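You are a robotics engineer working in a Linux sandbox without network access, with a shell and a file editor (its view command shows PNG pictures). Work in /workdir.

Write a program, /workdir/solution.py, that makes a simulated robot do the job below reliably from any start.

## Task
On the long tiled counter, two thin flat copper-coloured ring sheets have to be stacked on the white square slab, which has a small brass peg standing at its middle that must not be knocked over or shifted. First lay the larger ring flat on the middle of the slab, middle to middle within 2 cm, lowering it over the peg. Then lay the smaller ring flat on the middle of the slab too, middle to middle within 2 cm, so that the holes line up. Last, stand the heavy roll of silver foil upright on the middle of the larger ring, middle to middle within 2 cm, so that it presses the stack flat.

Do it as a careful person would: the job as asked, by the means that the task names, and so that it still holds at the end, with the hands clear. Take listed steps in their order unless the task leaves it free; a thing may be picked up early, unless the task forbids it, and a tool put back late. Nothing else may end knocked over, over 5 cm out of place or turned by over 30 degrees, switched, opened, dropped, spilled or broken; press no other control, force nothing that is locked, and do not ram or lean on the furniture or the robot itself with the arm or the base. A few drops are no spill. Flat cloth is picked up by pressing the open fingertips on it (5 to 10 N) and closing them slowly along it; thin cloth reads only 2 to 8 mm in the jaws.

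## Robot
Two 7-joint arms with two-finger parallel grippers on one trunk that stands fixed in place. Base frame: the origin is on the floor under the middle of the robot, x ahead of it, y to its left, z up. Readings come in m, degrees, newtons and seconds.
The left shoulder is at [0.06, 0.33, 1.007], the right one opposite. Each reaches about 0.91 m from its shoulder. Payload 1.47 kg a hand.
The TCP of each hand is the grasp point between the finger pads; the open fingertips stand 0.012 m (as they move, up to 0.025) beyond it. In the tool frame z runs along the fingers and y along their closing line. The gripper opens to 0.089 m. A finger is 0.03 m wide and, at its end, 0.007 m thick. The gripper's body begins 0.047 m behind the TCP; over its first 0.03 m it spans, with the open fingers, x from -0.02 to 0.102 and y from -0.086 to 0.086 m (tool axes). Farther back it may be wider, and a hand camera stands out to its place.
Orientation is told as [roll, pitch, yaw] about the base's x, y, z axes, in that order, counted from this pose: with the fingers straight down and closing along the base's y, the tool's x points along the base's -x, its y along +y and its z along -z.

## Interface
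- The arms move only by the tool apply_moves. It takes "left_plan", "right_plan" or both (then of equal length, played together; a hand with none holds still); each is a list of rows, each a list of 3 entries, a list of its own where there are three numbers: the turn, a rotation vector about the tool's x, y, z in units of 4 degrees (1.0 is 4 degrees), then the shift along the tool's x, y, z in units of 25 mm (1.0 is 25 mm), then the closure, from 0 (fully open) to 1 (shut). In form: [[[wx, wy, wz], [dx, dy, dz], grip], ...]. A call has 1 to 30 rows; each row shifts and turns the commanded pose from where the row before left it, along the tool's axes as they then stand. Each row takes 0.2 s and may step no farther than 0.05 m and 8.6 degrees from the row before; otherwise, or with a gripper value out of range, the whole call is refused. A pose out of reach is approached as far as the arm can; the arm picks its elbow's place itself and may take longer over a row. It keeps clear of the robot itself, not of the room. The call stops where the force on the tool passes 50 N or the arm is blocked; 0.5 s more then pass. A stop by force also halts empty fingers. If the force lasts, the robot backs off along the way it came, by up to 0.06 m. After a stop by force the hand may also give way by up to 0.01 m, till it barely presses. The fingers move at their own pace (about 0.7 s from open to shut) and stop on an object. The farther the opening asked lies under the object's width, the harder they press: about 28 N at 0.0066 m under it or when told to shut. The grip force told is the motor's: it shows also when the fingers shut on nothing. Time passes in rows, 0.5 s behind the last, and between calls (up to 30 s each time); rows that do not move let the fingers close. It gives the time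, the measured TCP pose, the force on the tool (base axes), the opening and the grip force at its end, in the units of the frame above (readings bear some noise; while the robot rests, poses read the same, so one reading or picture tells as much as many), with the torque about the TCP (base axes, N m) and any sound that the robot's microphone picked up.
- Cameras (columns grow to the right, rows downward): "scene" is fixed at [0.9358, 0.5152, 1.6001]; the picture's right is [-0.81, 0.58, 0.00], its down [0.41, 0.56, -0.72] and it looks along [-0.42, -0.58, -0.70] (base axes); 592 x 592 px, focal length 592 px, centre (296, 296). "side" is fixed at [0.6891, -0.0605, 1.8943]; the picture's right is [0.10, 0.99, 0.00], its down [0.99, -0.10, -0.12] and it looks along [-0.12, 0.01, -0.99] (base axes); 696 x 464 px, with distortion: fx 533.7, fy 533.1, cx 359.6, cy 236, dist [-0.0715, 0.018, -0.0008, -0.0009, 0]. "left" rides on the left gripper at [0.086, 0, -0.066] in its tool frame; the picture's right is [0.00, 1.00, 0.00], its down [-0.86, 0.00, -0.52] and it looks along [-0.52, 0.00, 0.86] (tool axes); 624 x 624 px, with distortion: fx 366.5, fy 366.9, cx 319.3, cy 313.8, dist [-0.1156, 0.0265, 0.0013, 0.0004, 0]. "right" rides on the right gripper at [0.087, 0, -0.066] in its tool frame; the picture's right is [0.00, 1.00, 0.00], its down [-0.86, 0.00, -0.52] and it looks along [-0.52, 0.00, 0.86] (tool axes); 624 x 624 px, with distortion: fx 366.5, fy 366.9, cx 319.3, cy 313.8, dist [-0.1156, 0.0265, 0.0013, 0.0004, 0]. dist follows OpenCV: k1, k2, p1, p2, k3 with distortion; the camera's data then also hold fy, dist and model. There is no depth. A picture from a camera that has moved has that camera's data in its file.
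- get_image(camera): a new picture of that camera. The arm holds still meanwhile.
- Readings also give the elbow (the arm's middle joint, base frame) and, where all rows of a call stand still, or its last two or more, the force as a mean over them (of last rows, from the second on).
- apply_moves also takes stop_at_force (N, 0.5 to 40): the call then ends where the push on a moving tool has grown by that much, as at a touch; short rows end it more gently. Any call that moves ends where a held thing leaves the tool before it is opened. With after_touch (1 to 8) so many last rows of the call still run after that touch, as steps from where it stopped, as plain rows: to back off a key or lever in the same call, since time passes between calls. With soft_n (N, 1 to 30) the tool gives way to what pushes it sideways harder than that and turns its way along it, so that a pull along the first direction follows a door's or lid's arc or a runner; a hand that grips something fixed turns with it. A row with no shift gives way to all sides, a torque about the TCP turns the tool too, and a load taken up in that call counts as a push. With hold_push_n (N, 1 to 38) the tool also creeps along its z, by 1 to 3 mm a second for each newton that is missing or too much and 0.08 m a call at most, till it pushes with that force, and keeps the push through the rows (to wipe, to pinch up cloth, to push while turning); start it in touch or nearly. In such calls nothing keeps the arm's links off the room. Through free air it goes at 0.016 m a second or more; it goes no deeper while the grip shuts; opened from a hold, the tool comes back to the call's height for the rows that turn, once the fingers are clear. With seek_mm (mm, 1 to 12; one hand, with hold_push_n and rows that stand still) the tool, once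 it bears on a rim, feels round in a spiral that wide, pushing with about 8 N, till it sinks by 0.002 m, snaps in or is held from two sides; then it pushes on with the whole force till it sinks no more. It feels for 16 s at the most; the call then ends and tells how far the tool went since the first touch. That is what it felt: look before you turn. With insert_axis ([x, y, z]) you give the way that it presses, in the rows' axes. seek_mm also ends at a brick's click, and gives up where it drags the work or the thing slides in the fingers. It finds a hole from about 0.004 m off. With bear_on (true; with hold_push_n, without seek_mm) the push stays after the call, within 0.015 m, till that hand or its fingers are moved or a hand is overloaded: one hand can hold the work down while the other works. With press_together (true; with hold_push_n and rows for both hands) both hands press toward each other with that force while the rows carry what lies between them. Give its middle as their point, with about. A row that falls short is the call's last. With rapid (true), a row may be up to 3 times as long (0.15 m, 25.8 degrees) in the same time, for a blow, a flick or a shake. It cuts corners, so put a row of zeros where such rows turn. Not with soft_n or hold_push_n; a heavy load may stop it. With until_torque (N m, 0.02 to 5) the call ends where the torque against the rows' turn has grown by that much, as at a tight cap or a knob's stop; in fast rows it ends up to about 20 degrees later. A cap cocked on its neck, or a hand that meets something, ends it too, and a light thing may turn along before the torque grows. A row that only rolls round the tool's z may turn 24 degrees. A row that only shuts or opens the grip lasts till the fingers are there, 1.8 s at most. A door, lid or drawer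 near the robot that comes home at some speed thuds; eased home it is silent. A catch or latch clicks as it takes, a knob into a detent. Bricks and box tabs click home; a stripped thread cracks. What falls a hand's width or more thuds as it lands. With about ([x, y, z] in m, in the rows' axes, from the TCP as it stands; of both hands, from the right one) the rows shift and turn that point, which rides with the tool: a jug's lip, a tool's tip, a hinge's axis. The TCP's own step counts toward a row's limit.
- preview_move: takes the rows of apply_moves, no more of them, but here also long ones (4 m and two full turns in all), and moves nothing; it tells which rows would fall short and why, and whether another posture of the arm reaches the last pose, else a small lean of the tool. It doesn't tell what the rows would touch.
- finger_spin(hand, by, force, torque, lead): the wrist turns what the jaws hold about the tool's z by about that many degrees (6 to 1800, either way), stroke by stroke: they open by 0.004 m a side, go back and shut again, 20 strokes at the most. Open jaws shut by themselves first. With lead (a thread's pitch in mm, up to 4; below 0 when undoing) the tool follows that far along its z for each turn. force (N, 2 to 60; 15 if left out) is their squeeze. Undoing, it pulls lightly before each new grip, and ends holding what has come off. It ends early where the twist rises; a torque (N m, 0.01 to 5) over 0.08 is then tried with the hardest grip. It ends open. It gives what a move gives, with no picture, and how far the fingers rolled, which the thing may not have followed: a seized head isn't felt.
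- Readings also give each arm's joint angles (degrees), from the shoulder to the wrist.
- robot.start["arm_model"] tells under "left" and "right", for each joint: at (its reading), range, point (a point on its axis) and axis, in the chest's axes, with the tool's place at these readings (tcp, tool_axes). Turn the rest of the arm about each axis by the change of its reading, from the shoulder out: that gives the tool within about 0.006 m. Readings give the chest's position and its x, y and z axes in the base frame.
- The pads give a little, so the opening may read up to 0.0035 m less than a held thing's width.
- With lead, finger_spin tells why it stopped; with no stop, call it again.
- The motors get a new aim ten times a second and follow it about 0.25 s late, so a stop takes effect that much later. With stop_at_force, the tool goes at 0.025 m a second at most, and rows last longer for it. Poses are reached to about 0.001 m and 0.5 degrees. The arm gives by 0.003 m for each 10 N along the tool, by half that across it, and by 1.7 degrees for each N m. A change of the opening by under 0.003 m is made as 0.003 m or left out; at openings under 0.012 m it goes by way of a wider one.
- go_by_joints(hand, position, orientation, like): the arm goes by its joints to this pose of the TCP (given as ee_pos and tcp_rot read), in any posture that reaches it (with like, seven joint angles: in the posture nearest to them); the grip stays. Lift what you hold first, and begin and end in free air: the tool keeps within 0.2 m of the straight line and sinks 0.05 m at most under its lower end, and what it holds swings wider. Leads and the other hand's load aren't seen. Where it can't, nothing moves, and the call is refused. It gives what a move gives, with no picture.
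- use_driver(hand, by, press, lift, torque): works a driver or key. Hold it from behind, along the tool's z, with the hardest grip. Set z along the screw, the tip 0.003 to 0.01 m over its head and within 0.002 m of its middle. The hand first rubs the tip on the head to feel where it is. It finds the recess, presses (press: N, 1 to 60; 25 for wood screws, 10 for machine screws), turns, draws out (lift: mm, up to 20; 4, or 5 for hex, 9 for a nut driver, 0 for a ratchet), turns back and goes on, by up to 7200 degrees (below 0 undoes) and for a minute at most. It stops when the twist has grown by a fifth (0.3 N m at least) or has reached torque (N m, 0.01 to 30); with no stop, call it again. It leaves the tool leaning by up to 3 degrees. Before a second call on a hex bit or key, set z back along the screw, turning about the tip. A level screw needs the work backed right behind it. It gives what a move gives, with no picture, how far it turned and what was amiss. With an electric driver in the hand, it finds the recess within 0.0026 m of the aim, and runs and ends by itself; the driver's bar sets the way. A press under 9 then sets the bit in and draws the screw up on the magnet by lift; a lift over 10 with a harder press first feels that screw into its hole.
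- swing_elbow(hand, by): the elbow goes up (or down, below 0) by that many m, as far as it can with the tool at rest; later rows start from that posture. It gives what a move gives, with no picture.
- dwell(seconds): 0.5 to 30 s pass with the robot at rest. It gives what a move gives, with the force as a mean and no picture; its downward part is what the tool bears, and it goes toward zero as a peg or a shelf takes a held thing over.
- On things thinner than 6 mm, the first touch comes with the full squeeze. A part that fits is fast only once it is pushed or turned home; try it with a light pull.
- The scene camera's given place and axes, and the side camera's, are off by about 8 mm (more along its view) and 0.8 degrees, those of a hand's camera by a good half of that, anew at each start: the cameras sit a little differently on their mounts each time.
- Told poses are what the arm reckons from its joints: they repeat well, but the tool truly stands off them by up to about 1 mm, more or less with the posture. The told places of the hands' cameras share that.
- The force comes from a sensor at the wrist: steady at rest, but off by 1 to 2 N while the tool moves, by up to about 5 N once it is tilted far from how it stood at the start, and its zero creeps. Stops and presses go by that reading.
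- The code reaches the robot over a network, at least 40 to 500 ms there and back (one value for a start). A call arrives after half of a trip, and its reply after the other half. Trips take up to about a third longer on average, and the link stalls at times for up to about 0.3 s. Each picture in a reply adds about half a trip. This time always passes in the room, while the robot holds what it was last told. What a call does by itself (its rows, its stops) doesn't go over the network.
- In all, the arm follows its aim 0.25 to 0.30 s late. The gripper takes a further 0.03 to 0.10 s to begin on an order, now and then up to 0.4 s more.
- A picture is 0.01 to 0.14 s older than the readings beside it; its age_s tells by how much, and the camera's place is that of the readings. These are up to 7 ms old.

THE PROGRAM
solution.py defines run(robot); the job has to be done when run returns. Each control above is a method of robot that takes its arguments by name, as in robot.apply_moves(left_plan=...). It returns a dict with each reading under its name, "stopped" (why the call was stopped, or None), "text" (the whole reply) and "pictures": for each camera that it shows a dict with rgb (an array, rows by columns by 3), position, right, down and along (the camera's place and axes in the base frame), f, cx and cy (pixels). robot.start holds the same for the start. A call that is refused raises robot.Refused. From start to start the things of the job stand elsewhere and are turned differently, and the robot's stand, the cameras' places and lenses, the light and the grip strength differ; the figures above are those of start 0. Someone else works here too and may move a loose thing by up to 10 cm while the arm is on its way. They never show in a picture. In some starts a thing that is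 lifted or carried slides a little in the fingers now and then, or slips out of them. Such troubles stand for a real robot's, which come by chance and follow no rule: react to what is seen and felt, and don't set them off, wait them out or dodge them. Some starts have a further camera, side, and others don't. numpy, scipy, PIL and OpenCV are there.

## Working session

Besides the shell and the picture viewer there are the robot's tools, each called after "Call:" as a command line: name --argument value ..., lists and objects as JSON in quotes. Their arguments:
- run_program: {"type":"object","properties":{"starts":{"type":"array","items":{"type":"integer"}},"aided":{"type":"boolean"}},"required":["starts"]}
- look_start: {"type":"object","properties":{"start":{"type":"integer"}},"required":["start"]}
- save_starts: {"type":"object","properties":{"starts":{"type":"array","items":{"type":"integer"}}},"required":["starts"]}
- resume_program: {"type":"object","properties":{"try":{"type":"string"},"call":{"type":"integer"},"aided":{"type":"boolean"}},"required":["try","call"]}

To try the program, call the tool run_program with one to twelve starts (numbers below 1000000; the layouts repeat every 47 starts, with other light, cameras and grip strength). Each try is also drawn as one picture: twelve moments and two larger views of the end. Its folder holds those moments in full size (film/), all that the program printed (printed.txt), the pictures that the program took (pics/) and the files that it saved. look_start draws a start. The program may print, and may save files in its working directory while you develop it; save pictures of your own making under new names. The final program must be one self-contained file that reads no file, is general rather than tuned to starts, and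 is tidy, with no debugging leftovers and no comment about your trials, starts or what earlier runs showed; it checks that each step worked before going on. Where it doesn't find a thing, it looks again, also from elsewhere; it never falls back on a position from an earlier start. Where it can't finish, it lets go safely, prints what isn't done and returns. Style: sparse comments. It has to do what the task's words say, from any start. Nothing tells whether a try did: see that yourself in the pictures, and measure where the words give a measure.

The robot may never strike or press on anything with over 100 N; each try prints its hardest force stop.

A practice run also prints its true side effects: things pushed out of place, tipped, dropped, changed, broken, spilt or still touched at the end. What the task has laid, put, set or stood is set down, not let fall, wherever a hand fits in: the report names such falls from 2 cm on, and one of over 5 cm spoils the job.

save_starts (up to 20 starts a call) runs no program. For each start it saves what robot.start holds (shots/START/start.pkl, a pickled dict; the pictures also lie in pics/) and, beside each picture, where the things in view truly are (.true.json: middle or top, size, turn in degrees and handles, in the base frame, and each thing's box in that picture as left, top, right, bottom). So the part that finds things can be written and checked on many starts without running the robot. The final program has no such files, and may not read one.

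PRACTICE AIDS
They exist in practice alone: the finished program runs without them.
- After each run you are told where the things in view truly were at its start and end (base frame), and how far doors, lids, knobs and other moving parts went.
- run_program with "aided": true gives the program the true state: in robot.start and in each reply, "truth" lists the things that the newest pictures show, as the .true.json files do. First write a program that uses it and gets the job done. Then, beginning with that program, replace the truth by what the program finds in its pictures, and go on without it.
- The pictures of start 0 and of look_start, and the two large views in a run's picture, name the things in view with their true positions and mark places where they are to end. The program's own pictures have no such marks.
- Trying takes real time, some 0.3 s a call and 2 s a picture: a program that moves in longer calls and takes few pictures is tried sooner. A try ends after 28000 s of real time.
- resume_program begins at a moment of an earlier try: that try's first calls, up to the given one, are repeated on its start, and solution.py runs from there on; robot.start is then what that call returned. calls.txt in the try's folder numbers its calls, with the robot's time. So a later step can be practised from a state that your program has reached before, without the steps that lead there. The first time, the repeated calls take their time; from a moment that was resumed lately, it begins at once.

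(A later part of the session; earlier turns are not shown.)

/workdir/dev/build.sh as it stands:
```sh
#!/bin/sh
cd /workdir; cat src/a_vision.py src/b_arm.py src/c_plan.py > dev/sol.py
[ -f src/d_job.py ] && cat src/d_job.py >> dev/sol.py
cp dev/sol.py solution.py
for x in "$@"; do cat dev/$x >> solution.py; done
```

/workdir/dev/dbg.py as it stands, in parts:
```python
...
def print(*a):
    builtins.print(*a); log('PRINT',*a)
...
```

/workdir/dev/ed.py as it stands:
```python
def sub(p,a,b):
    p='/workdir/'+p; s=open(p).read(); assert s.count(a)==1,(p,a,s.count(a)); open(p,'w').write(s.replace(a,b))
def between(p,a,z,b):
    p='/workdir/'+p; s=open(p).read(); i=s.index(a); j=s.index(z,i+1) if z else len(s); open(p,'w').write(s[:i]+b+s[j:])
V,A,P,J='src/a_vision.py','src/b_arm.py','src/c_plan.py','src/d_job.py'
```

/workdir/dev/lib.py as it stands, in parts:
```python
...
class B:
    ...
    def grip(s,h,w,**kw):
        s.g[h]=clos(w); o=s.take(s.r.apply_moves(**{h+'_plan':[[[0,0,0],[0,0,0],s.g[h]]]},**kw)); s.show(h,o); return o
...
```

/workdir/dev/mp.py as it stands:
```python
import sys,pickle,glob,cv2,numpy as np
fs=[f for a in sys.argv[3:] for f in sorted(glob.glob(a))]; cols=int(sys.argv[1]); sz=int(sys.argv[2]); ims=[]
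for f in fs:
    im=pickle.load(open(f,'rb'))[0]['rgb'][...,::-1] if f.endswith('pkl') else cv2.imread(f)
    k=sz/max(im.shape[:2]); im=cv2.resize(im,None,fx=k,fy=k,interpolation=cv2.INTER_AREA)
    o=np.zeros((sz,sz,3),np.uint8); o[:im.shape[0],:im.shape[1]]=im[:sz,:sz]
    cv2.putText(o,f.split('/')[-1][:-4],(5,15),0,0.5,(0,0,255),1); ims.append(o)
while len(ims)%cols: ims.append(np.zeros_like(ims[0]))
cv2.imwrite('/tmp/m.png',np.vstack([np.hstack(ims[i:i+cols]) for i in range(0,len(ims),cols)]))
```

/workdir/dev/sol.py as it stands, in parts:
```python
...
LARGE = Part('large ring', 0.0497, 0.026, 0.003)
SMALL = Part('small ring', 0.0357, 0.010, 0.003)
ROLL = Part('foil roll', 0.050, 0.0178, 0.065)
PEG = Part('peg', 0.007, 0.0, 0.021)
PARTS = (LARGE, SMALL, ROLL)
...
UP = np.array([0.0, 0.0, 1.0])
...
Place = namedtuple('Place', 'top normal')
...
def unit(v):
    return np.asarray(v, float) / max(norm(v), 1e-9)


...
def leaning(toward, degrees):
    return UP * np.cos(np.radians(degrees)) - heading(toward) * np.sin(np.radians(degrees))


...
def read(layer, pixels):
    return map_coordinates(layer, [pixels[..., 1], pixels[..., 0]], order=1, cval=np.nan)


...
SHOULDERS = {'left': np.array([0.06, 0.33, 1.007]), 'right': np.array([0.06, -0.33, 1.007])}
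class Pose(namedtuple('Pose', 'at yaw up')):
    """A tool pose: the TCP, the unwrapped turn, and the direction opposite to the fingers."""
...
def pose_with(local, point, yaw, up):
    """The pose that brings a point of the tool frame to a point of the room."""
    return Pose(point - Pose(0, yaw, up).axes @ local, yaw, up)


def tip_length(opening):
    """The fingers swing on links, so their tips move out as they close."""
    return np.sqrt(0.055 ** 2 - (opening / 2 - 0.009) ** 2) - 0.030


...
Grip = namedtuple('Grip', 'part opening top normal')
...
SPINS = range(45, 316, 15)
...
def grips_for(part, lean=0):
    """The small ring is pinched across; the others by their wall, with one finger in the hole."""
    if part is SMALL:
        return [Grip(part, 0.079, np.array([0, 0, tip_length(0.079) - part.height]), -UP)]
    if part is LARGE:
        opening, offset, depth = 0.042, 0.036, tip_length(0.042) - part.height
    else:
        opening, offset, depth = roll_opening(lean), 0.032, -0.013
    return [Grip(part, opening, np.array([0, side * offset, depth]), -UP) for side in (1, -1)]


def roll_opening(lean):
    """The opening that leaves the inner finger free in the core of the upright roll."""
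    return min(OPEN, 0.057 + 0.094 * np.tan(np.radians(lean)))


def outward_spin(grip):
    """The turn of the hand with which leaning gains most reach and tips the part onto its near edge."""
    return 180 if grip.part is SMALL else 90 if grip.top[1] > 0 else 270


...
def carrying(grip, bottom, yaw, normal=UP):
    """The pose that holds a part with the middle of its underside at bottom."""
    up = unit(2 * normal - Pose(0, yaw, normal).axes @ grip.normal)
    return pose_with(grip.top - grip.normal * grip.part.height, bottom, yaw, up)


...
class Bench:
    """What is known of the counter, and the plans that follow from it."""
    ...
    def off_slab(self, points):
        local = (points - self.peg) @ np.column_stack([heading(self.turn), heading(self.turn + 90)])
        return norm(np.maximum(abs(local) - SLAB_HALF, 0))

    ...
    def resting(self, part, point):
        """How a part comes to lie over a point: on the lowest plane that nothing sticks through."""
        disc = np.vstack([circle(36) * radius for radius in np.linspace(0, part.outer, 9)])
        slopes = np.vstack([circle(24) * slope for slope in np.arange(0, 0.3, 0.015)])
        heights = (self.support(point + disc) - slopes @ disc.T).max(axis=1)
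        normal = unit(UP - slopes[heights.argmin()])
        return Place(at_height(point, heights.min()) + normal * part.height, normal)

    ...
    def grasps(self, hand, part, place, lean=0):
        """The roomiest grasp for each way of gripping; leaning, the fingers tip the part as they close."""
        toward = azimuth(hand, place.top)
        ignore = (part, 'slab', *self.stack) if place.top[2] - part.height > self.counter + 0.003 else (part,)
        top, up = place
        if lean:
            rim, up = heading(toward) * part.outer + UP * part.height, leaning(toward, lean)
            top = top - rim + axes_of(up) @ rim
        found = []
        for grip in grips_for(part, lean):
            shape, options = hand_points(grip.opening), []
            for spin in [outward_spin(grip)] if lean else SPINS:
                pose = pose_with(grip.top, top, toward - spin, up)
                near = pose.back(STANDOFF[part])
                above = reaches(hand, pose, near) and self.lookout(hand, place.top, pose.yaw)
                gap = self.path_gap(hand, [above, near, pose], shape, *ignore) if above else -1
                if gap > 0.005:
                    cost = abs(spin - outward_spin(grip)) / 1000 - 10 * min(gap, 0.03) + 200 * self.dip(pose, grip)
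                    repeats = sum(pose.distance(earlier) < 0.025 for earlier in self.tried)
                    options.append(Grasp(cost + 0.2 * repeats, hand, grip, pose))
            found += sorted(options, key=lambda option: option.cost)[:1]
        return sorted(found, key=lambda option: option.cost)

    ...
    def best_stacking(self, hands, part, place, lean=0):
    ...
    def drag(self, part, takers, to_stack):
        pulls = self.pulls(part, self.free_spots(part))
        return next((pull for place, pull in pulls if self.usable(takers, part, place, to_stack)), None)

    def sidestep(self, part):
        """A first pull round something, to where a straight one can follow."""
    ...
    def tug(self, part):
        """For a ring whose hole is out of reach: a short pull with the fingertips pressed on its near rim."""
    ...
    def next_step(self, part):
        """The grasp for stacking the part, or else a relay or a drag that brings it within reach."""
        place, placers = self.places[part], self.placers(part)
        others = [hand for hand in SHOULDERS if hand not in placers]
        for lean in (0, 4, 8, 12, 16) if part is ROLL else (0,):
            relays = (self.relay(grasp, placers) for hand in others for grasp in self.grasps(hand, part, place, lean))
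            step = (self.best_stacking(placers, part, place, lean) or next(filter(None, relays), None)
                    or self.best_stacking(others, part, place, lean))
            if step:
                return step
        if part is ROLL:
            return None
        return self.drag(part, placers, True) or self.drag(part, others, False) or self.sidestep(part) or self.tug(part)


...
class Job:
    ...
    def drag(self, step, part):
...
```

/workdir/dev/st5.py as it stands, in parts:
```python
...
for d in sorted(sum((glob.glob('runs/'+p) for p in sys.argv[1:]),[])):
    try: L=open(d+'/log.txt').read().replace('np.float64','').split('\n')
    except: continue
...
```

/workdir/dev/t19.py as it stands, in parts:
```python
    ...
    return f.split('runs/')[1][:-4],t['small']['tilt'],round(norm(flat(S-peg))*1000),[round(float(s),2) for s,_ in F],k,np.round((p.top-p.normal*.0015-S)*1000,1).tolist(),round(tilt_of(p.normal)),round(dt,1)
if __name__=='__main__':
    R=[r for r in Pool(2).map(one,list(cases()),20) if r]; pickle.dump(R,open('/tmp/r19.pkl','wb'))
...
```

Call:
run_program --starts '[148,137,133,153]' --aided true

```text
start 148: the program ran to its end; ended at 265 s after 156 calls; force stops 0; side effects: none; picture: runs/061_start148/film.png
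truly, at the start (base frame, m): large bath ring middle [0.483, 0.113, 0.891], turned 103.0 degrees; ointment slab middle [0.68, -0.074, 0.896], turned -90.0 degrees; small bath ring middle [0.637, -0.328, 0.891], turned -46.0 degrees; foil roll middle [0.623, -0.45, 0.922], turned -8.0 degrees; brass weight middle [0.68, -0.074, 0.912], turned -180.0 degrees
truly, at the end (base frame, m): large bath ring middle [0.675, -0.08, 0.903], turned 124.0 degrees; ointment slab middle [0.68, -0.074, 0.896], turned -90.0 degrees; small bath ring middle [0.676, -0.068, 0.906], turned -38.0 degrees; foil roll middle [0.681, -0.069, 0.94], turned 3.0 degrees; brass weight middle [0.679, -0.068, 0.912], turned 176.0 degrees
large ring: it slipped out of the fingers
The peg has been pushed 8 mm aside; sliding it back.
The peg has been pushed 12 mm aside; sliding it back.
The peg has been pushed 4 mm aside; sliding it back.
Both rings and the roll are stacked over the peg.

start 137: the program ran to its end; ended at 385 s after 209 calls; force stops 0; side effects: none; picture: runs/061_start137/film.png
truly, at the start (base frame, m): large bath ring middle [0.458, 0.212, 0.891], turned -63.0 degrees; ointment slab middle [0.68, 0.132, 0.896], turned -90.0 degrees; small bath ring middle [0.797, -0.107, 0.891], turned -170.0 degrees; foil roll middle [0.581, -0.23, 0.922], turned 144.0 degrees; brass weight middle [0.68, 0.132, 0.912], turned 180.0 degrees
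truly, at the end (base frame, m): large bath ring middle [0.672, 0.133, 0.903], turned -49.0 degrees; ointment slab middle [0.68, 0.132, 0.896], turned -90.0 degrees; small bath ring middle [0.682, 0.136, 0.906], turned -25.0 degrees; foil roll middle [0.682, 0.131, 0.94], turned -178.0 degrees; brass weight middle [0.68, 0.133, 0.912], turned 180.0 degrees
large ring: it has been moved
large ring: it slipped out of the fingers
large ring: it slipped out of the fingers
The peg has been pushed 6 mm aside; sliding it back.
small ring: it slipped out of the fingers
The peg has been pushed 9 mm aside; sliding it back.
Both rings and the roll are stacked over the peg.

start 133: the program ran to its end; ended at 373 s after 185 calls; force stops 0; side effects: none; picture: runs/061_start133/film.png
truly, at the start (base frame, m): large bath ring middle [0.791, 0.334, 0.891], turned 63.0 degrees; ointment slab middle [0.73, 0.153, 0.896], turned -90.0 degrees; small bath ring middle [0.749, -0.149, 0.891], turned 3.0 degrees; foil roll middle [0.538, -0.214, 0.922], turned 124.0 degrees; brass weight middle [0.73, 0.153, 0.912], turned 180.0 degrees
truly, at the end (base frame, m): large bath ring middle [0.723, 0.156, 0.903], turned 31.0 degrees; ointment slab middle [0.73, 0.153, 0.896], turned -90.0 degrees; small bath ring middle [0.731, 0.155, 0.906], turned 11.0 degrees; foil roll middle [0.731, 0.152, 0.94], turned 142.0 degrees; brass weight middle [0.729, 0.153, 0.912], turned -180.0 degrees
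The peg has been pushed 9 mm aside; sliding it back.
The peg has been pushed 11 mm aside; sliding it back.
foil roll: it has been moved
Both rings and the roll are stacked over the peg.

start 153: the program ran to its end; ended at 262 s after 147 calls; force stops 0; side effects: none; picture: runs/061_start153/film.png
truly, at the start (base frame, m): large bath ring middle [0.82, 0.182, 0.891], turned -117.0 degrees; ointment slab middle [0.68, -0.06, 0.896], turned -90.0 degrees; small bath ring middle [0.728, -0.305, 0.891], turned 162.0 degrees; foil roll middle [0.524, -0.297, 0.922], turned 98.0 degrees; brass weight middle [0.68, -0.06, 0.912], turned 180.0 degrees
truly, at the end (base frame, m): large bath ring middle [0.673, -0.058, 0.903], turned -131.0 degrees; ointment slab middle [0.68, -0.06, 0.896], turned -90.0 degrees; small bath ring middle [0.677, -0.057, 0.906], turned -105.0 degrees; foil roll middle [0.679, -0.062, 0.94], turned 88.0 degrees; brass weight middle [0.676, -0.061, 0.912], turned 180.0 degrees
The peg has been pushed 6 mm aside; sliding it back.
small ring: it slipped out of the fingers
The peg has been pushed 11 mm aside; sliding it back.
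Both rings and the roll are stacked over the peg.
```

```bash
cd /workdir; for d in runs/061_start148 runs/061_start153; do echo "== $d"; sed -n '/PUSH/,$p' $d/log.txt | grep "PUSH\|'brass'\|HOME\|^peg\|PINCH\| g8 \| w0.01" | sed -E "s/np.float64//g; s/ T\[[^]]*\]//; s/ r\[[^]]*\]//; s/ j[-0-9,]*//; s/'(large|small|foil |ointm)': \(\[[^]]*\], [0-9]*\),? ?//g; s/stopped in.*/STOP/; s/peg True \[[^]]*\]//; s/ t[0-9.]* [rl] / /" | tr -d ',' | cut -c1-90 | head -42 | tr '\n' '|' | tr -s ' '; echo; done
```

```text
== runs/061_start148
PUSH [7.8 -5.6 0.0]| #48 n6 g p[687.3 -69.8 932.6] F[-0.5 0.4 0.0] w0.0136 21.1 | #49 n5 g8 p[694.7 -74.9 932.5] F[-0.6 0.5 0.5] w0.0136 21.2 | #54 pic 8 right {'brass': ([0.687 -0.078 0.912] 0)}| err [-0.6 1.7 0.5]|HOME [-5.8 4.8 0.0]|PINCH ([693.8 -73.3 931.7] -158 0)| #61 n6 g p[693.6 -72.7 933.2] F[-0.3 0.2 0.2] w0.0136 21.0 | #62 n4 g8 p[688.1 -68.0 933.1] F[0.0 0.2 0.3] w0.0136 21.3 | #67 pic 10 right {'brass': ([0.68 -0.071 0.912] 0)}| err [-0.5 1.9 0.5]|HOME [1.1 -2.4 0.0]| #69 n20 g8 p[636.3 -325.9 919.9] F[0.1 0.5 0.3] w0.078 0.0 | err [-0.8 1.6 0.5]|PINCH ([686.6 -66.3 934.7] -157 0)|PUSH [-12.2 1.5 0.0]| #94 n6 g p[686.3 -64.9 935.2] F[-0.1 0.2 0.4] w0.0136 20.1 | #95 n7 g8 p[674.0 -63.6 935.3] F[-0.1 0.3 0.3] w0.0136 21.1 | #100 pic 15 right {'brass': ([0.667 -0.066 0.912] 0)}| err [1.4 0.8 0.5]|HOME [10.8 -4.2 0.0]|PINCH ([675.7 -62.0 934.7] -156 0)| #107 n6 g p[675.5 -59.9 935.1] F[-0.3 0.0 0.0] w0.0136 21.0 | #108 n6 g8 p[686.7 -64.2 935.1] F[-0.5 0.2 0.3] w0.0136 20.5 | #113 pic 17 right {'brass': ([0.677 -0.068 0.912] 0)}| err [-0.9 1.8 0.5]|HOME [3.1 -3.2 0.0]|PINCH ([683.5 -63.1 934.7] -157 0)| #118 n6 g p[684.3 -61.1 935.2] F[-0.3 0.4 0.3] w0.0136 20.9 | #119 n3 g8 p[687.6 -64.8 935.6] F[-0.2 0.3 0.2] w0.0136 20.9 | #124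 pic 18 right {'brass': ([0.679 -0.068 0.912] 0)}| err [0.1 1.2 0.5]|HOME [0.1 -2.6 0.0]| #126 n14 g8 p[617.9 -514.4 987.8] F[-0.1 0.3 0.4] w0.0564 0.0 | err [-0.2 0.5 0.5]|
== runs/061_start153
PUSH [-2.0 -6.8 0.0]| #44 n6 g p[688.2 -57.5 932.3] F[0.1 -0.1 -0.1] w0.0135 20.9 | #45 n4 g8 p[686.7 -64.8 932.2] F[0.2 -0.1 -0.2] w0.0135 21.6 | #50 pic 7 right {'brass': ([0.678 -0.067 0.912] 0)}| err [2.6 0.5 1.9]|HOME [-0.5 5.6 0.0]|PINCH ([688.0 -63.4 933.2] -157 0)| #56 n6 g p[689.1 -63.2 933.3] F[-0.1 0.0 0.2] w0.0135 20.0 | #57 n3 g8 p[688.0 -57.1 933.0] F[0.0 -0.4 -0.1] w0.0135 20.6 | #62 pic 9 right {'brass': ([0.677 -0.061 0.912] 0)}| err [2.7 0.3 1.9]|HOME [0.4 -0.2 0.0]| #64 n20 g8 p[731.2 -304.9 920.1] F[0.2 0.0 0.0] w0.078 0.0 | #79 n20 g8 p[715.9 -252.6 920.2] F[0.4 -0.4 0.1] w0.0788 0.1 | err [1.7 0.6 1.6]|PINCH ([686.0 -57.2 935.9] -156 0)|PUSH [-0.5 11.6 0.0]| #104 n6 g p[687.8 -57.1 936.4] F[0.1 -0.4 0.1] w0.0135 21.3 | #105 n6 g8 p[686.6 -45.3 936.5] F[0.0 -0.6 -0.2] w0.0135 20.3 | #110 pic 17 right {'brass': ([0.677 -0.049 0.912] 0)}| err [2.2 -0.6 1.6]|HOME [-0.5 -10.8 0.0]|PINCH ([686.5 -46.3 935.9] -156 0)| #117 n6 g p[687.6 -46.1 936.8] F[-0.1 -0.5 0.0] w0.0135 20.1 | #118 n6 g8 p[687.2 -56.4 936.9] F[0.0 -0.1 0.1] w0.0135 21.0 | #123 pic 19 right {'brass': ([0.676 -0.061 0.912] 0)}| err [2.8 0.6 1.6]|HOME [-0.1 0.0 0.0]| #125 n14 g8 p[494.3 -298.5 988.8] F[0.1 -0.3 0.0] w0.0567 0.0 | err [2.5 1.0 1.6]|
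```

```bash
cd /workdir; sh dev/build.sh; cp solution.py dev/solution_v062.py; grep -c "truth" solution.py; awk 'length>130' solution.py | wc -l
```

```text
0
0
```

Call:
run_program --starts '[156,157,158,159,160,161,162,163,164,165,166,167]'

```text
start 156: the program ran to its end; ended at 190 s after 101 calls; force stops 0; side effects: none; picture: runs/062_start156/film.png
truly, at the start (base frame, m): large bath ring middle [0.757, 0.338, 0.891], turned -153.0 degrees; ointment slab middle [0.68, 0.147, 0.896], turned -90.0 degrees; small bath ring middle [0.705, -0.14, 0.891], turned 133.0 degrees; foil roll middle [0.485, -0.111, 0.922], turned 17.0 degrees; brass weight middle [0.68, 0.147, 0.912], turned -180.0 degrees
truly, at the end (base frame, m): large bath ring middle [0.674, 0.151, 0.903], turned 174.0 degrees; ointment slab middle [0.68, 0.147, 0.896], turned -90.0 degrees; small bath ring middle [0.68, 0.146, 0.906], turned 173.0 degrees; foil roll middle [0.68, 0.146, 0.94], turned 32.0 degrees; brass weight middle [0.68, 0.147, 0.912], turned 180.0 degrees
Both rings and the roll are stacked over the peg.

start 157: the program ran to its end; ended at 260 s after 118 calls; force stops 0; side effects: none; picture: runs/062_start157/film.png
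truly, at the start (base frame, m): large bath ring middle [0.564, 0.267, 0.891], turned -38.0 degrees; ointment slab middle [0.764, 0.05, 0.896], turned -90.0 degrees; small bath ring middle [0.73, -0.186, 0.891], turned 143.0 degrees; foil roll middle [0.57, -0.181, 0.922], turned 87.0 degrees; brass weight middle [0.764, 0.05, 0.912], turned 180.0 degrees
truly, at the end (base frame, m): large bath ring middle [0.756, 0.051, 0.903], turned -44.0 degrees; ointment slab middle [0.764, 0.05, 0.896], turned -90.0 degrees; small bath ring middle [0.762, 0.048, 0.906], turned 109.0 degrees; foil roll middle [0.762, 0.049, 0.94], turned 105.0 degrees; brass weight middle [0.764, 0.05, 0.912], turned 180.0 degrees
Both rings and the roll are stacked over the peg.

start 158: the program ran to its end; ended at 203 s after 110 calls; force stops 0; side effects: none; picture: runs/062_start158/film.png
truly, at the start (base frame, m): large bath ring middle [0.743, 0.056, 0.891], turned 0.0 degrees; ointment slab middle [0.68, -0.136, 0.896], turned -90.0 degrees; small bath ring middle [0.497, -0.19, 0.891], turned -179.0 degrees; foil roll middle [0.549, -0.485, 0.922], turned -81.0 degrees; brass weight middle [0.68, -0.136, 0.912], turned -180.0 degrees
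truly, at the end (base frame, m): large bath ring middle [0.673, -0.134, 0.903], turned -42.0 degrees; ointment slab middle [0.68, -0.136, 0.896], turned -90.0 degrees; small bath ring middle [0.68, -0.135, 0.906], turned -160.0 degrees; foil roll middle [0.682, -0.138, 0.94], turned -79.0 degrees; brass weight middle [0.68, -0.136, 0.912], turned -180.0 degrees
small ring: it slipped out of the fingers
Both rings and the roll are stacked over the peg.

start 159: the program ran to its end; ended at 221 s after 116 calls; force stops 0; side effects: none; picture: runs/062_start159/film.png
truly, at the start (base frame, m): large bath ring middle [0.882, 0.424, 0.891], turned -140.0 degrees; ointment slab middle [0.73, 0.188, 0.896], turned -90.0 degrees; small bath ring middle [0.71, -0.002, 0.891], turned 180.0 degrees; foil roll middle [0.507, -0.112, 0.922], turned 71.0 degrees; brass weight middle [0.73, 0.188, 0.912], turned 180.0 degrees
truly, at the end (base frame, m): large bath ring middle [0.722, 0.191, 0.903], turned -167.0 degrees; ointment slab middle [0.73, 0.188, 0.896], turned -90.0 degrees; small bath ring middle [0.73, 0.187, 0.906], turned -79.0 degrees; foil roll middle [0.731, 0.186, 0.94], turned 71.0 degrees; brass weight middle [0.73, 0.188, 0.912], turned 180.0 degrees
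large ring: it has been moved
Both rings and the roll are stacked over the peg.

start 160: the program ran to its end; ended at 180 s after 93 calls; force stops 0; side effects: none; picture: runs/062_start160/film.png
truly, at the start (base frame, m): large bath ring middle [0.637, 0.109, 0.891], turned 131.0 degrees; ointment slab middle [0.68, -0.094, 0.896], turned -90.0 degrees; small bath ring middle [0.876, -0.302, 0.891], turned -123.0 degrees; foil roll middle [0.597, -0.422, 0.922], turned -99.0 degrees; brass weight middle [0.68, -0.094, 0.912], turned 180.0 degrees
truly, at the end (base frame, m): large bath ring middle [0.673, -0.096, 0.903], turned 98.0 degrees; ointment slab middle [0.68, -0.094, 0.896], turned -90.0 degrees; small bath ring middle [0.68, -0.094, 0.906], turned -32.0 degrees; foil roll middle [0.682, -0.097, 0.94], turned -99.0 degrees; brass weight middle [0.68, -0.094, 0.912], turned 180.0 degrees
Both rings and the roll are stacked over the peg.

start 161: the program ran to its end; ended at 190 s after 102 calls; force stops 0; side effects: none; picture: runs/062_start161/film.png
truly, at the start (base frame, m): large bath ring middle [0.61, 0.499, 0.891], turned 144.0 degrees; ointment slab middle [0.68, 0.198, 0.896], turned -90.0 degrees; small bath ring middle [0.66, 0.008, 0.891], turned -180.0 degrees; foil roll middle [0.535, -0.056, 0.922], turned -107.0 degrees; brass weight middle [0.68, 0.198, 0.912], turned -180.0 degrees
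truly, at the end (base frame, m): large bath ring middle [0.672, 0.199, 0.903], turned 145.0 degrees; ointment slab middle [0.68, 0.198, 0.896], turned -90.0 degrees; small bath ring middle [0.68, 0.198, 0.906], turned -104.0 degrees; foil roll middle [0.68, 0.197, 0.94], turned -95.0 degrees; brass weight middle [0.68, 0.198, 0.912], turned -180.0 degrees
large ring: it slipped out of the fingers
large ring: it slipped out of the fingers
Both rings and the roll are stacked over the peg.

start 162: the program ran to its end; ended at 273 s after 154 calls; force stops 0; side effects: none; picture: runs/062_start162/film.png
truly, at the start (base frame, m): large bath ring middle [0.481, 0.414, 0.891], turned 122.0 degrees; ointment slab middle [0.68, 0.192, 0.896], turned -90.0 degrees; small bath ring middle [0.66, 0.002, 0.891], turned 180.0 degrees; foil roll middle [0.653, -0.145, 0.922], turned -101.0 degrees; brass weight middle [0.68, 0.192, 0.912], turned 180.0 degrees
truly, at the end (base frame, m): large bath ring middle [0.673, 0.188, 0.903], turned 126.0 degrees; ointment slab middle [0.68, 0.192, 0.896], turned -90.0 degrees; small bath ring middle [0.681, 0.191, 0.906], turned -74.0 degrees; foil roll middle [0.683, 0.189, 0.94], turned -62.0 degrees; brass weight middle [0.68, 0.192, 0.912], turned 180.0 degrees
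large ring: it slipped out of the fingers
large ring: it slipped out of the fingers
foil roll: it has sagged in the fingers
foil roll: it has sagged in the fingers
Both rings and the roll are stacked over the peg.

start 163: the program ran to its end; ended at 148 s after 78 calls; force stops 0; side effects: none; picture: runs/062_start163/film.png
truly, at the start (base frame, m): large bath ring middle [0.681, 0.227, 0.891], turned -74.0 degrees; ointment slab middle [0.62, 0.05, 0.896], turned -90.0 degrees; small bath ring middle [0.467, -0.129, 0.891], turned -107.0 degrees; foil roll middle [0.506, -0.281, 0.922], turned -165.0 degrees; brass weight middle [0.62, 0.05, 0.912], turned 180.0 degrees
truly, at the end (base frame, m): large bath ring middle [0.614, 0.053, 0.903], turned -92.0 degrees; ointment slab middle [0.62, 0.05, 0.896], turned -90.0 degrees; small bath ring middle [0.62, 0.05, 0.906], turned -100.0 degrees; foil roll middle [0.62, 0.05, 0.94], turned -167.0 degrees; brass weight middle [0.62, 0.05, 0.912], turned 180.0 degrees
Both rings and the roll are stacked over the peg.

start 164: the program ran to its end; ended at 158 s after 80 calls; force stops 0; side effects: none; picture: runs/062_start164/film.png
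truly, at the start (base frame, m): large bath ring middle [0.6, 0.182, 0.891], turned 165.0 degrees; ointment slab middle [0.68, -0.084, 0.896], turned -90.0 degrees; small bath ring middle [0.668, -0.299, 0.891], turned 71.0 degrees; foil roll middle [0.515, -0.346, 0.922], turned 136.0 degrees; brass weight middle [0.68, -0.084, 0.912], turned 180.0 degrees
truly, at the end (base frame, m): large bath ring middle [0.672, -0.081, 0.903], turned 156.0 degrees; ointment slab middle [0.68, -0.084, 0.896], turned -90.0 degrees; small bath ring middle [0.68, -0.084, 0.906], turned 134.0 degrees; foil roll middle [0.68, -0.085, 0.94], turned 130.0 degrees; brass weight middle [0.68, -0.084, 0.912], turned 180.0 degrees
Both rings and the roll are stacked over the peg.

start 165: the program ran to its end; ended at 200 s after 98 calls; force stops 0; side effects: none; picture: runs/062_start165/film.png
truly, at the start (base frame, m): large bath ring middle [0.51, 0.428, 0.891], turned -67.0 degrees; ointment slab middle [0.68, 0.238, 0.896], turned -90.0 degrees; small bath ring middle [0.66, 0.048, 0.891], turned 180.0 degrees; foil roll middle [0.677, -0.113, 0.922], turned 36.0 degrees; brass weight middle [0.68, 0.238, 0.912], turned 180.0 degrees
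truly, at the end (base frame, m): large bath ring middle [0.672, 0.237, 0.903], turned -75.0 degrees; ointment slab middle [0.68, 0.238, 0.896], turned -90.0 degrees; small bath ring middle [0.681, 0.238, 0.906], turned -91.0 degrees; foil roll middle [0.681, 0.238, 0.94], turned 69.0 degrees; brass weight middle [0.68, 0.238, 0.912], turned 180.0 degrees
Both rings and the roll are stacked over the peg.

start 166: the program ran to its end; ended at 196 s after 106 calls; force stops 0; side effects: none; picture: runs/062_start166/film.png
truly, at the start (base frame, m): large bath ring middle [0.806, 0.428, 0.891], turned -11.0 degrees; ointment slab middle [0.73, 0.239, 0.896], turned -90.0 degrees; small bath ring middle [0.71, 0.049, 0.891], turned -180.0 degrees; foil roll middle [0.548, -0.099, 0.922], turned 46.0 degrees; brass weight middle [0.73, 0.239, 0.912], turned -180.0 degrees
truly, at the end (base frame, m): large bath ring middle [0.723, 0.241, 0.903], turned -41.0 degrees; ointment slab middle [0.73, 0.239, 0.896], turned -90.0 degrees; small bath ring middle [0.73, 0.239, 0.906], turned -105.0 degrees; foil roll middle [0.731, 0.237, 0.94], turned 62.0 degrees; brass weight middle [0.73, 0.239, 0.912], turned 180.0 degrees
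Both rings and the roll are stacked over the peg.

start 167: the program ran to its end; ended at 171 s after 93 calls; force stops 0; side effects: none; picture: runs/062_start167/film.png
truly, at the start (base frame, m): large bath ring middle [0.753, 0.143, 0.891], turned 176.0 degrees; ointment slab middle [0.68, -0.079, 0.896], turned -90.0 degrees; small bath ring middle [0.826, -0.33, 0.891], turned -135.0 degrees; foil roll middle [0.503, -0.324, 0.922], turned 142.0 degrees; brass weight middle [0.68, -0.079, 0.912], turned 180.0 degrees
truly, at the end (base frame, m): large bath ring middle [0.673, -0.077, 0.903], turned 164.0 degrees; ointment slab middle [0.68, -0.079, 0.896], turned -90.0 degrees; small bath ring middle [0.681, -0.079, 0.906], turned -56.0 degrees; foil roll middle [0.682, -0.079, 0.94], turned 132.0 degrees; brass weight middle [0.68, -0.079, 0.912], turned 180.0 degrees
Both rings and the roll are stacked over the peg.
```

Call:
run_program --starts '[168,169,170,171,172,173,174,175,176,177,178,179]'

```text
start 168: the program ran to its end; ended at 217 s after 111 calls; force stops 0; side effects: none; picture: runs/063_start168/film.png
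truly, at the start (base frame, m): large bath ring middle [0.458, 0.327, 0.891], turned 163.0 degrees; ointment slab middle [0.68, 0.174, 0.896], turned -90.0 degrees; small bath ring middle [0.629, -0.008, 0.891], turned 101.0 degrees; foil roll middle [0.496, -0.252, 0.922], turned 122.0 degrees; brass weight middle [0.68, 0.174, 0.912], turned 180.0 degrees
truly, at the end (base frame, m): large bath ring middle [0.673, 0.17, 0.903], turned 178.0 degrees; ointment slab middle [0.68, 0.174, 0.896], turned -90.0 degrees; small bath ring middle [0.68, 0.173, 0.906], turned 172.0 degrees; foil roll middle [0.681, 0.17, 0.94], turned 155.0 degrees; brass weight middle [0.68, 0.174, 0.912], turned 180.0 degrees
foil roll: it slipped out of the fingers
Both rings and the roll are stacked over the peg.

start 169: the program ran to its end; ended at 318 s after 148 calls; force stops 0; side effects: none; picture: runs/063_start169/film.png
truly, at the start (base frame, m): large bath ring middle [0.929, 0.304, 0.891], turned 147.0 degrees; ointment slab middle [0.781, 0.1, 0.896], turned -90.0 degrees; small bath ring middle [0.824, -0.087, 0.891], turned 147.0 degrees; foil roll middle [0.628, -0.282, 0.922], turned 64.0 degrees; brass weight middle [0.781, 0.1, 0.912], turned 180.0 degrees
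truly, at the end (base frame, m): large bath ring middle [0.773, 0.1, 0.903], turned 150.0 degrees; ointment slab middle [0.781, 0.1, 0.896], turned -90.0 degrees; small bath ring middle [0.78, 0.1, 0.906], turned 162.0 degrees; foil roll middle [0.78, 0.098, 0.94], turned 82.0 degrees; brass weight middle [0.781, 0.1, 0.912], turned 180.0 degrees
large ring: it slipped out of the fingers
Both rings and the roll are stacked over the peg.

start 170: the program ran to its end; ended at 195 s after 105 calls; force stops 0; side effects: none; picture: runs/063_start170/film.png
truly, at the start (base frame, m): large bath ring middle [0.811, 0.454, 0.891], turned 105.0 degrees; ointment slab middle [0.73, 0.237, 0.896], turned -90.0 degrees; small bath ring middle [0.786, -0.016, 0.891], turned 54.0 degrees; foil roll middle [0.597, -0.08, 0.922], turned -21.0 degrees; brass weight middle [0.73, 0.237, 0.912], turned 180.0 degrees
truly, at the end (base frame, m): large bath ring middle [0.723, 0.24, 0.903], turned 73.0 degrees; ointment slab middle [0.73, 0.237, 0.896], turned -90.0 degrees; small bath ring middle [0.73, 0.236, 0.906], turned 100.0 degrees; foil roll middle [0.731, 0.236, 0.94], turned -6.0 degrees; brass weight middle [0.73, 0.237, 0.912], turned 180.0 degrees
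Both rings and the roll are stacked over the peg.

start 171: the program ran to its end; ended at 257 s after 135 calls; force stops 0; side effects: none; picture: runs/063_start171/film.png
truly, at the start (base frame, m): large bath ring middle [0.835, 0.34, 0.891], turned -124.0 degrees; ointment slab middle [0.68, 0.1, 0.896], turned -90.0 degrees; small bath ring middle [0.75, -0.115, 0.891], turned 111.0 degrees; foil roll middle [0.484, -0.284, 0.922], turned 129.0 degrees; brass weight middle [0.68, 0.1, 0.912], turned 180.0 degrees
truly, at the end (base frame, m): large bath ring middle [0.674, 0.105, 0.903], turned -166.0 degrees; ointment slab middle [0.68, 0.1, 0.896], turned -90.0 degrees; small bath ring middle [0.68, 0.098, 0.906], turned -164.0 degrees; foil roll middle [0.682, 0.099, 0.94], turned 155.0 degrees; brass weight middle [0.68, 0.1, 0.912], turned 180.0 degrees
large ring: it has been moved
Both rings and the roll are stacked over the peg.

start 172: the program ran to its end; ended at 210 s after 114 calls; force stops 0; side effects: none; picture: runs/063_start172/film.png
truly, at the start (base frame, m): large bath ring middle [0.459, 0.375, 0.891], turned 34.0 degrees; ointment slab middle [0.68, 0.17, 0.896], turned -90.0 degrees; small bath ring middle [0.533, 0.006, 0.891], turned -10.0 degrees; foil roll middle [0.626, -0.131, 0.922], turned 154.0 degrees; brass weight middle [0.68, 0.17, 0.912], turned 180.0 degrees
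truly, at the end (base frame, m): large bath ring middle [0.672, 0.168, 0.903], turned 43.0 degrees; ointment slab middle [0.68, 0.17, 0.896], turned -90.0 degrees; small bath ring middle [0.681, 0.17, 0.906], turned 115.0 degrees; foil roll middle [0.683, 0.169, 0.94], turned -176.0 degrees; brass weight middle [0.68, 0.17, 0.912], turned 180.0 degrees
large ring: it slipped out of the fingers
Both rings and the roll are stacked over the peg.

start 173: the program ran to its end; ended at 205 s after 96 calls; force stops 0; side effects: none; picture: runs/063_start173/film.png
truly, at the start (base frame, m): large bath ring middle [0.755, 0.196, 0.891], turned -87.0 degrees; ointment slab middle [0.68, -0.092, 0.896], turned -90.0 degrees; small bath ring middle [0.719, -0.302, 0.891], turned -76.0 degrees; foil roll middle [0.647, -0.451, 0.922], turned 68.0 degrees; brass weight middle [0.68, -0.092, 0.912], turned 180.0 degrees
truly, at the end (base frame, m): large bath ring middle [0.674, -0.09, 0.903], turned -116.0 degrees; ointment slab middle [0.68, -0.092, 0.896], turned -90.0 degrees; small bath ring middle [0.679, -0.092, 0.906], turned 3.0 degrees; foil roll middle [0.681, -0.092, 0.94], turned 65.0 degrees; brass weight middle [0.68, -0.092, 0.912], turned 180.0 degrees
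large ring: it slipped out of the fingers
Both rings and the roll are stacked over the peg.

start 174: the program ran to its end; ended at 78 s after 29 calls; force stops 0; side effects: none; picture: runs/063_start174/film.png
truly, at the start (base frame, m): large bath ring middle [0.561, 0.095, 0.891], turned 123.0 degrees; ointment slab middle [0.789, 0.0, 0.896], turned -90.0 degrees; small bath ring middle [0.914, -0.254, 0.891], turned 121.0 degrees; foil roll middle [0.695, -0.257, 0.922], turned -60.0 degrees; brass weight middle [0.789, 0.0, 0.912], turned 180.0 degrees
truly, at the end (base frame, m): large bath ring middle [0.754, 0.052, 0.903], turned 101.0 degrees; ointment slab middle [0.789, 0.0, 0.896], turned -90.0 degrees; small bath ring middle [0.914, -0.254, 0.891], turned 121.0 degrees; foil roll middle [0.695, -0.257, 0.922], turned -60.0 degrees; brass weight middle [0.789, 0.0, 0.912], turned 180.0 degrees
large ring: it slipped out of the fingers
large ring: no hand can get at it
large ring: no hand can get at it
large ring: no hand can get at it
Not stacked: large ring, small ring, foil roll

start 175: the program ran to its end; ended at 245 s after 133 calls; force stops 0; side effects: none; picture: runs/063_start175/film.png
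truly, at the start (base frame, m): large bath ring middle [0.617, 0.29, 0.891], turned -70.0 degrees; ointment slab middle [0.68, 0.054, 0.896], turned -90.0 degrees; small bath ring middle [0.776, -0.121, 0.891], turned -158.0 degrees; foil roll middle [0.544, -0.147, 0.922], turned 139.0 degrees; brass weight middle [0.68, 0.054, 0.912], turned 180.0 degrees
truly, at the end (base frame, m): large bath ring middle [0.674, 0.055, 0.903], turned -66.0 degrees; ointment slab middle [0.68, 0.054, 0.896], turned -90.0 degrees; small bath ring middle [0.679, 0.054, 0.906], turned -152.0 degrees; foil roll middle [0.68, 0.053, 0.94], turned 145.0 degrees; brass weight middle [0.68, 0.054, 0.912], turned 180.0 degrees
large ring: it has been moved
small ring: it slipped out of the fingers
Both rings and the roll are stacked over the peg.

start 176: the program ran to its end; ended at 148 s after 81 calls; force stops 0; side effects: none; picture: runs/063_start176/film.png
truly, at the start (base frame, m): large bath ring middle [0.755, 0.3, 0.891], turned -86.0 degrees; ointment slab middle [0.649, 0.05, 0.896], turned -90.0 degrees; small bath ring middle [0.69, -0.167, 0.891], turned 81.0 degrees; foil roll middle [0.569, -0.329, 0.922], turned 53.0 degrees; brass weight middle [0.649, 0.05, 0.912], turned 180.0 degrees
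truly, at the end (base frame, m): large bath ring middle [0.643, 0.055, 0.903], turned -128.0 degrees; ointment slab middle [0.649, 0.05, 0.896], turned -90.0 degrees; small bath ring middle [0.65, 0.05, 0.906], turned 110.0 degrees; foil roll middle [0.649, 0.051, 0.94], turned 77.0 degrees; brass weight middle [0.649, 0.05, 0.912], turned 180.0 degrees
Both rings and the roll are stacked over the peg.

start 177: the program ran to its end; ended at 166 s after 94 calls; force stops 0; side effects: none; picture: runs/063_start177/film.png
truly, at the start (base frame, m): large bath ring middle [0.68, 0.047, 0.891], turned 96.0 degrees; ointment slab middle [0.73, -0.124, 0.896], turned -90.0 degrees; small bath ring middle [0.854, -0.38, 0.891], turned 58.0 degrees; foil roll middle [0.503, -0.367, 0.922], turned -104.0 degrees; brass weight middle [0.73, -0.124, 0.912], turned -180.0 degrees
truly, at the end (base frame, m): large bath ring middle [0.722, -0.125, 0.903], turned 86.0 degrees; ointment slab middle [0.73, -0.124, 0.896], turned -90.0 degrees; small bath ring middle [0.728, -0.124, 0.906], turned 95.0 degrees; foil roll middle [0.729, -0.124, 0.94], turned -83.0 degrees; brass weight middle [0.73, -0.124, 0.912], turned 180.0 degrees
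Both rings and the roll are stacked over the peg.

start 178: the program ran to its end; ended at 228 s after 100 calls; force stops 0; side effects: none; picture: runs/063_start178/film.png
truly, at the start (base frame, m): large bath ring middle [0.653, 0.465, 0.891], turned 135.0 degrees; ointment slab middle [0.68, 0.161, 0.896], turned -90.0 degrees; small bath ring middle [0.66, -0.029, 0.891], turned -180.0 degrees; foil roll middle [0.58, -0.151, 0.922], turned -133.0 degrees; brass weight middle [0.68, 0.161, 0.912], turned -180.0 degrees
truly, at the end (base frame, m): large bath ring middle [0.672, 0.16, 0.903], turned 124.0 degrees; ointment slab middle [0.68, 0.161, 0.896], turned -90.0 degrees; small bath ring middle [0.68, 0.162, 0.906], turned -143.0 degrees; foil roll middle [0.68, 0.16, 0.94], turned -106.0 degrees; brass weight middle [0.68, 0.161, 0.912], turned 180.0 degrees
Both rings and the roll are stacked over the peg.

start 179: the program ran to its end; ended at 193 s after 97 calls; force stops 0; side effects: none; picture: runs/063_start179/film.png
truly, at the start (base frame, m): large bath ring middle [0.727, 0.161, 0.891], turned 31.0 degrees; ointment slab middle [0.68, -0.117, 0.896], turned -90.0 degrees; small bath ring middle [0.634, -0.286, 0.891], turned -36.0 degrees; foil roll middle [0.465, -0.275, 0.922], turned 73.0 degrees; brass weight middle [0.68, -0.117, 0.912], turned 180.0 degrees
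truly, at the end (base frame, m): large bath ring middle [0.673, -0.118, 0.903], turned 4.0 degrees; ointment slab middle [0.68, -0.117, 0.896], turned -90.0 degrees; small bath ring middle [0.68, -0.118, 0.906], turned -38.0 degrees; foil roll middle [0.682, -0.121, 0.94], turned 53.0 degrees; brass weight middle [0.68, -0.117, 0.912], turned 180.0 degrees
Both rings and the roll are stacked over the peg.
```

```bash
cd /workdir/dev; cat > p3.py <<'E'
import sys,time; from sol import *
from multiprocessing import Pool
def bench(peg,part,xy):
    b=Bench(); b.counter=0.89; b.turn=90; P=np.array([*peg,0.923])
    b.places={PEG:Place(P,UP),LARGE:Place(P+[-.008,0,-.018],UP),SMALL:Place(np.array([peg[0]+.05,peg[1]-.26,.893]),UP),ROLL:Place(np.array([.56,peg[1]-.33,.955]),UP)}
    b.stack=list(PARTS[:PARTS.index(part)])
    if part is ROLL: b.places[SMALL]=Place(P+[0,0,-.015],UP)
    b.bare=(b.grid[...,0]>0.40)&(b.off_slab(b.grid)>0)
    b.places[part]=b.resting(part,np.array([*xy,0])); return b
def one(a):
    peg,k,dx,dy=a; part=PARTS[k]
    if np.hypot(dx,dy)<part.outer+.008: return '.'
    t=time.process_time(); s=bench(peg,part,(peg[0]+dx,peg[1]+dy)).next_step(part)
    return 'X' if s is None else 'G' if isinstance(s,Grasp) else 'R' if isinstance(s,Relay) else 'd' if s.hooked else 't'
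if __name__=='__main__':
    DX=[.04,0,-.035,-.06,-.09,-.12]; DY=[.15,.12,.09,.055,0,-.055,-.09,-.12,-.15]
    with Pool(2) as pool:
        for peg in eval(sys.argv[1]):
            R={k:pool.map(one,[(peg,k,dx,dy) for dx in DX for dy in DY]) for k in eval(sys.argv[2])}
            print(peg); 
            for i,dx in enumerate(DX): print(f'{dx:6}',*[''.join(R[k][i*9:i*9+9]) for k in R],sep='   ')
E
time python3 p3.py "[(0.789,0),(0.73,0.01)]" "(0,1,2)"; cd ..; python3 dev/mp.py 2 450 $(ls runs/063_start174/pics/*.png | grep -v "000_\|scene\|side" | sed -n 4,5p)
```

```text
(0.789, 0)
  0.04   XXXX.XXXX   dXXX.XXXd   GGGX.XGGG
     0   XXX...XXX   dXXX.XXXd   GGG...GGG
-0.035   GGXX.XXGG   dXXX.XXXd   GGGG.GGGG
 -0.06   GGGGXGGGG   GXXXXXXXG   GGGGGGGGG
 -0.09   GGGGGGGGG   GGGXXXGGG   GGGGGGGGG
 -0.12   GGGGGGGGG   GGGGGGGGG   GGGGGGGGG
(0.73, 0.01)
  0.04   GXXX.XXXG   dXXX.XXXd   GGGG.GGGG
     0   GGG...GGG   GXXX.XXXG   GGG...GGG
-0.035   GGGG.GGGG   GGGG.GGGG   GGGG.GGGG
 -0.06   GGGGGGGGG   GGGGGGGGG   GGGGGGGGG
 -0.09   GGGGGGGGG   GGGGGGGGG   GGGGGGGGG
 -0.12   GGGGGGGGG   GGGGGGGGG   GGGGGGGGG
real	2m48.224s
user	5m20.077s
sys	0m0.317s
```

View /tmp/m.png

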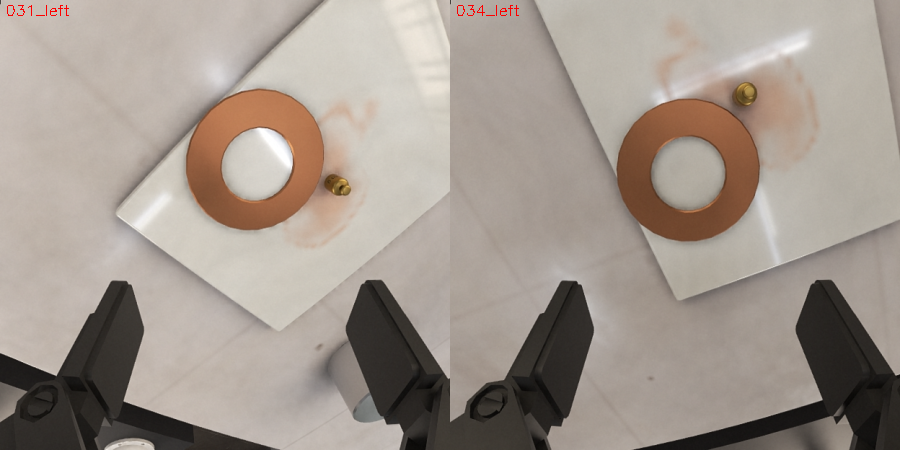

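```bash
cd /workdir; cp -r src src_bak_063; cd dev; python3 - <<'E'
from ed import *
sub(P,'''    """The small ring is pinched across; the others by their wall, with one finger in the hole."""
    if part is SMALL:
        return [Grip(part, 0.079, np.array([0, 0, tip_length(0.079) - part.height]), -UP)]
    if part is LARGE:
        opening, offset, depth = 0.042, 0.036, tip_length(0.042) - part.height
    else:
        opening, offset, depth = roll_opening(lean), 0.032, -0.013
    return [Grip(part, opening, np.array([0, side * offset, depth]), -UP) for side in (1, -1)]
''','''    """The small ring is pinched across; the others by their wall, with one finger in the hole."""
    if part is ROLL:
        return [Grip(part, roll_opening(lean), np.array([0, offset, -0.013]), -UP) for offset in (0.032, -0.032)]
    opening, offsets = (0.079, [0]) if part is SMALL else (0.042, [0.036, -0.036])
    corner, normal = -0.012 if lean else 0, -leaning(0, lean)
    return [Grip(part, opening, np.array([corner, offset, tip_length(opening)]) + normal * part.height, normal)
            for offset in offsets]
''')
sub(P,"return 180 if grip.part is SMALL else 90","return 180 if grip.part is SMALL or grip.normal[0] > 0.15 else 90")
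sub(P,"leaning, the fingers tip the part as they close.","leaning fingers tip the roll, but take a ring with their corners.")
sub(P,"""        if lean:
            rim, up""","""        if lean and part is ROLL:
            rim, up""")
sub(P,"""            for spin in [outward_spin(grip)] if lean else SPINS:
                pose = pose_with(grip.top, top, toward - spin, up)
""","""            for spin in [outward_spin(grip)] if lean and part is ROLL else SPINS:
                if part is not ROLL:
                    up = unit(place.normal + leaning(toward - spin + 180, lean) - UP)
                pose = pose_with(grip.top, top, toward - spin, up)
""")
sub(P,"""        return self.drag(part, placers, True) or self.drag(part, others, False) or self.sidestep(part) or self.tug(part)""",
"""        pinches = (self.best_stacking(SHOULDERS, part, place, lean) for lean in (12, 18, 24, 30))
        return (self.drag(part, placers, True) or self.drag(part, others, False) or self.sidestep(part)
                or next(filter(None, pinches), None) or self.tug(part))""")
sub(P,"""    up = unit(2 * normal - Pose(0, yaw, normal).axes @ grip.normal)
""","""    up = Pose(0, yaw, normal).axes @ (grip.normal * [-1, -1, 1])
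""")
s=open('p3.py').read().replace("'G' if isinstance(s,Grasp)","('G' if s.grip.normal[0]<.1 else str(round(np.degrees(np.arcsin(s.grip.normal[0]))/6))) if isinstance(s,Grasp)")
open('p3.py','w').write(s)
E
sh build.sh; time python3 p3.py "[(0.789,0),(0.73,0.01)]" "(0,1)"
```

```text
(0.789, 0)
  0.04   3445.5443   d455.554d
     0   233...332   d334.433d
-0.035   GG22.22GG   d222.222d
 -0.06   GGGG2GGGG   G2222222G
 -0.09   GGGGGGGGG   GGG222GGG
 -0.12   GGGGGGGGG   GGGGGGGGG
(0.73, 0.01)
  0.04   G223.322G   d233.332d
     0   GGG...GGG   G222.222G
-0.035   GGGG.GGGG   GGGG.GGGG
 -0.06   GGGGGGGGG   GGGGGGGGG
 -0.09   GGGGGGGGG   GGGGGGGGG
 -0.12   GGGGGGGGG   GGGGGGGGG
real	2m20.357s
user	4m28.455s
sys	0m0.217s
```

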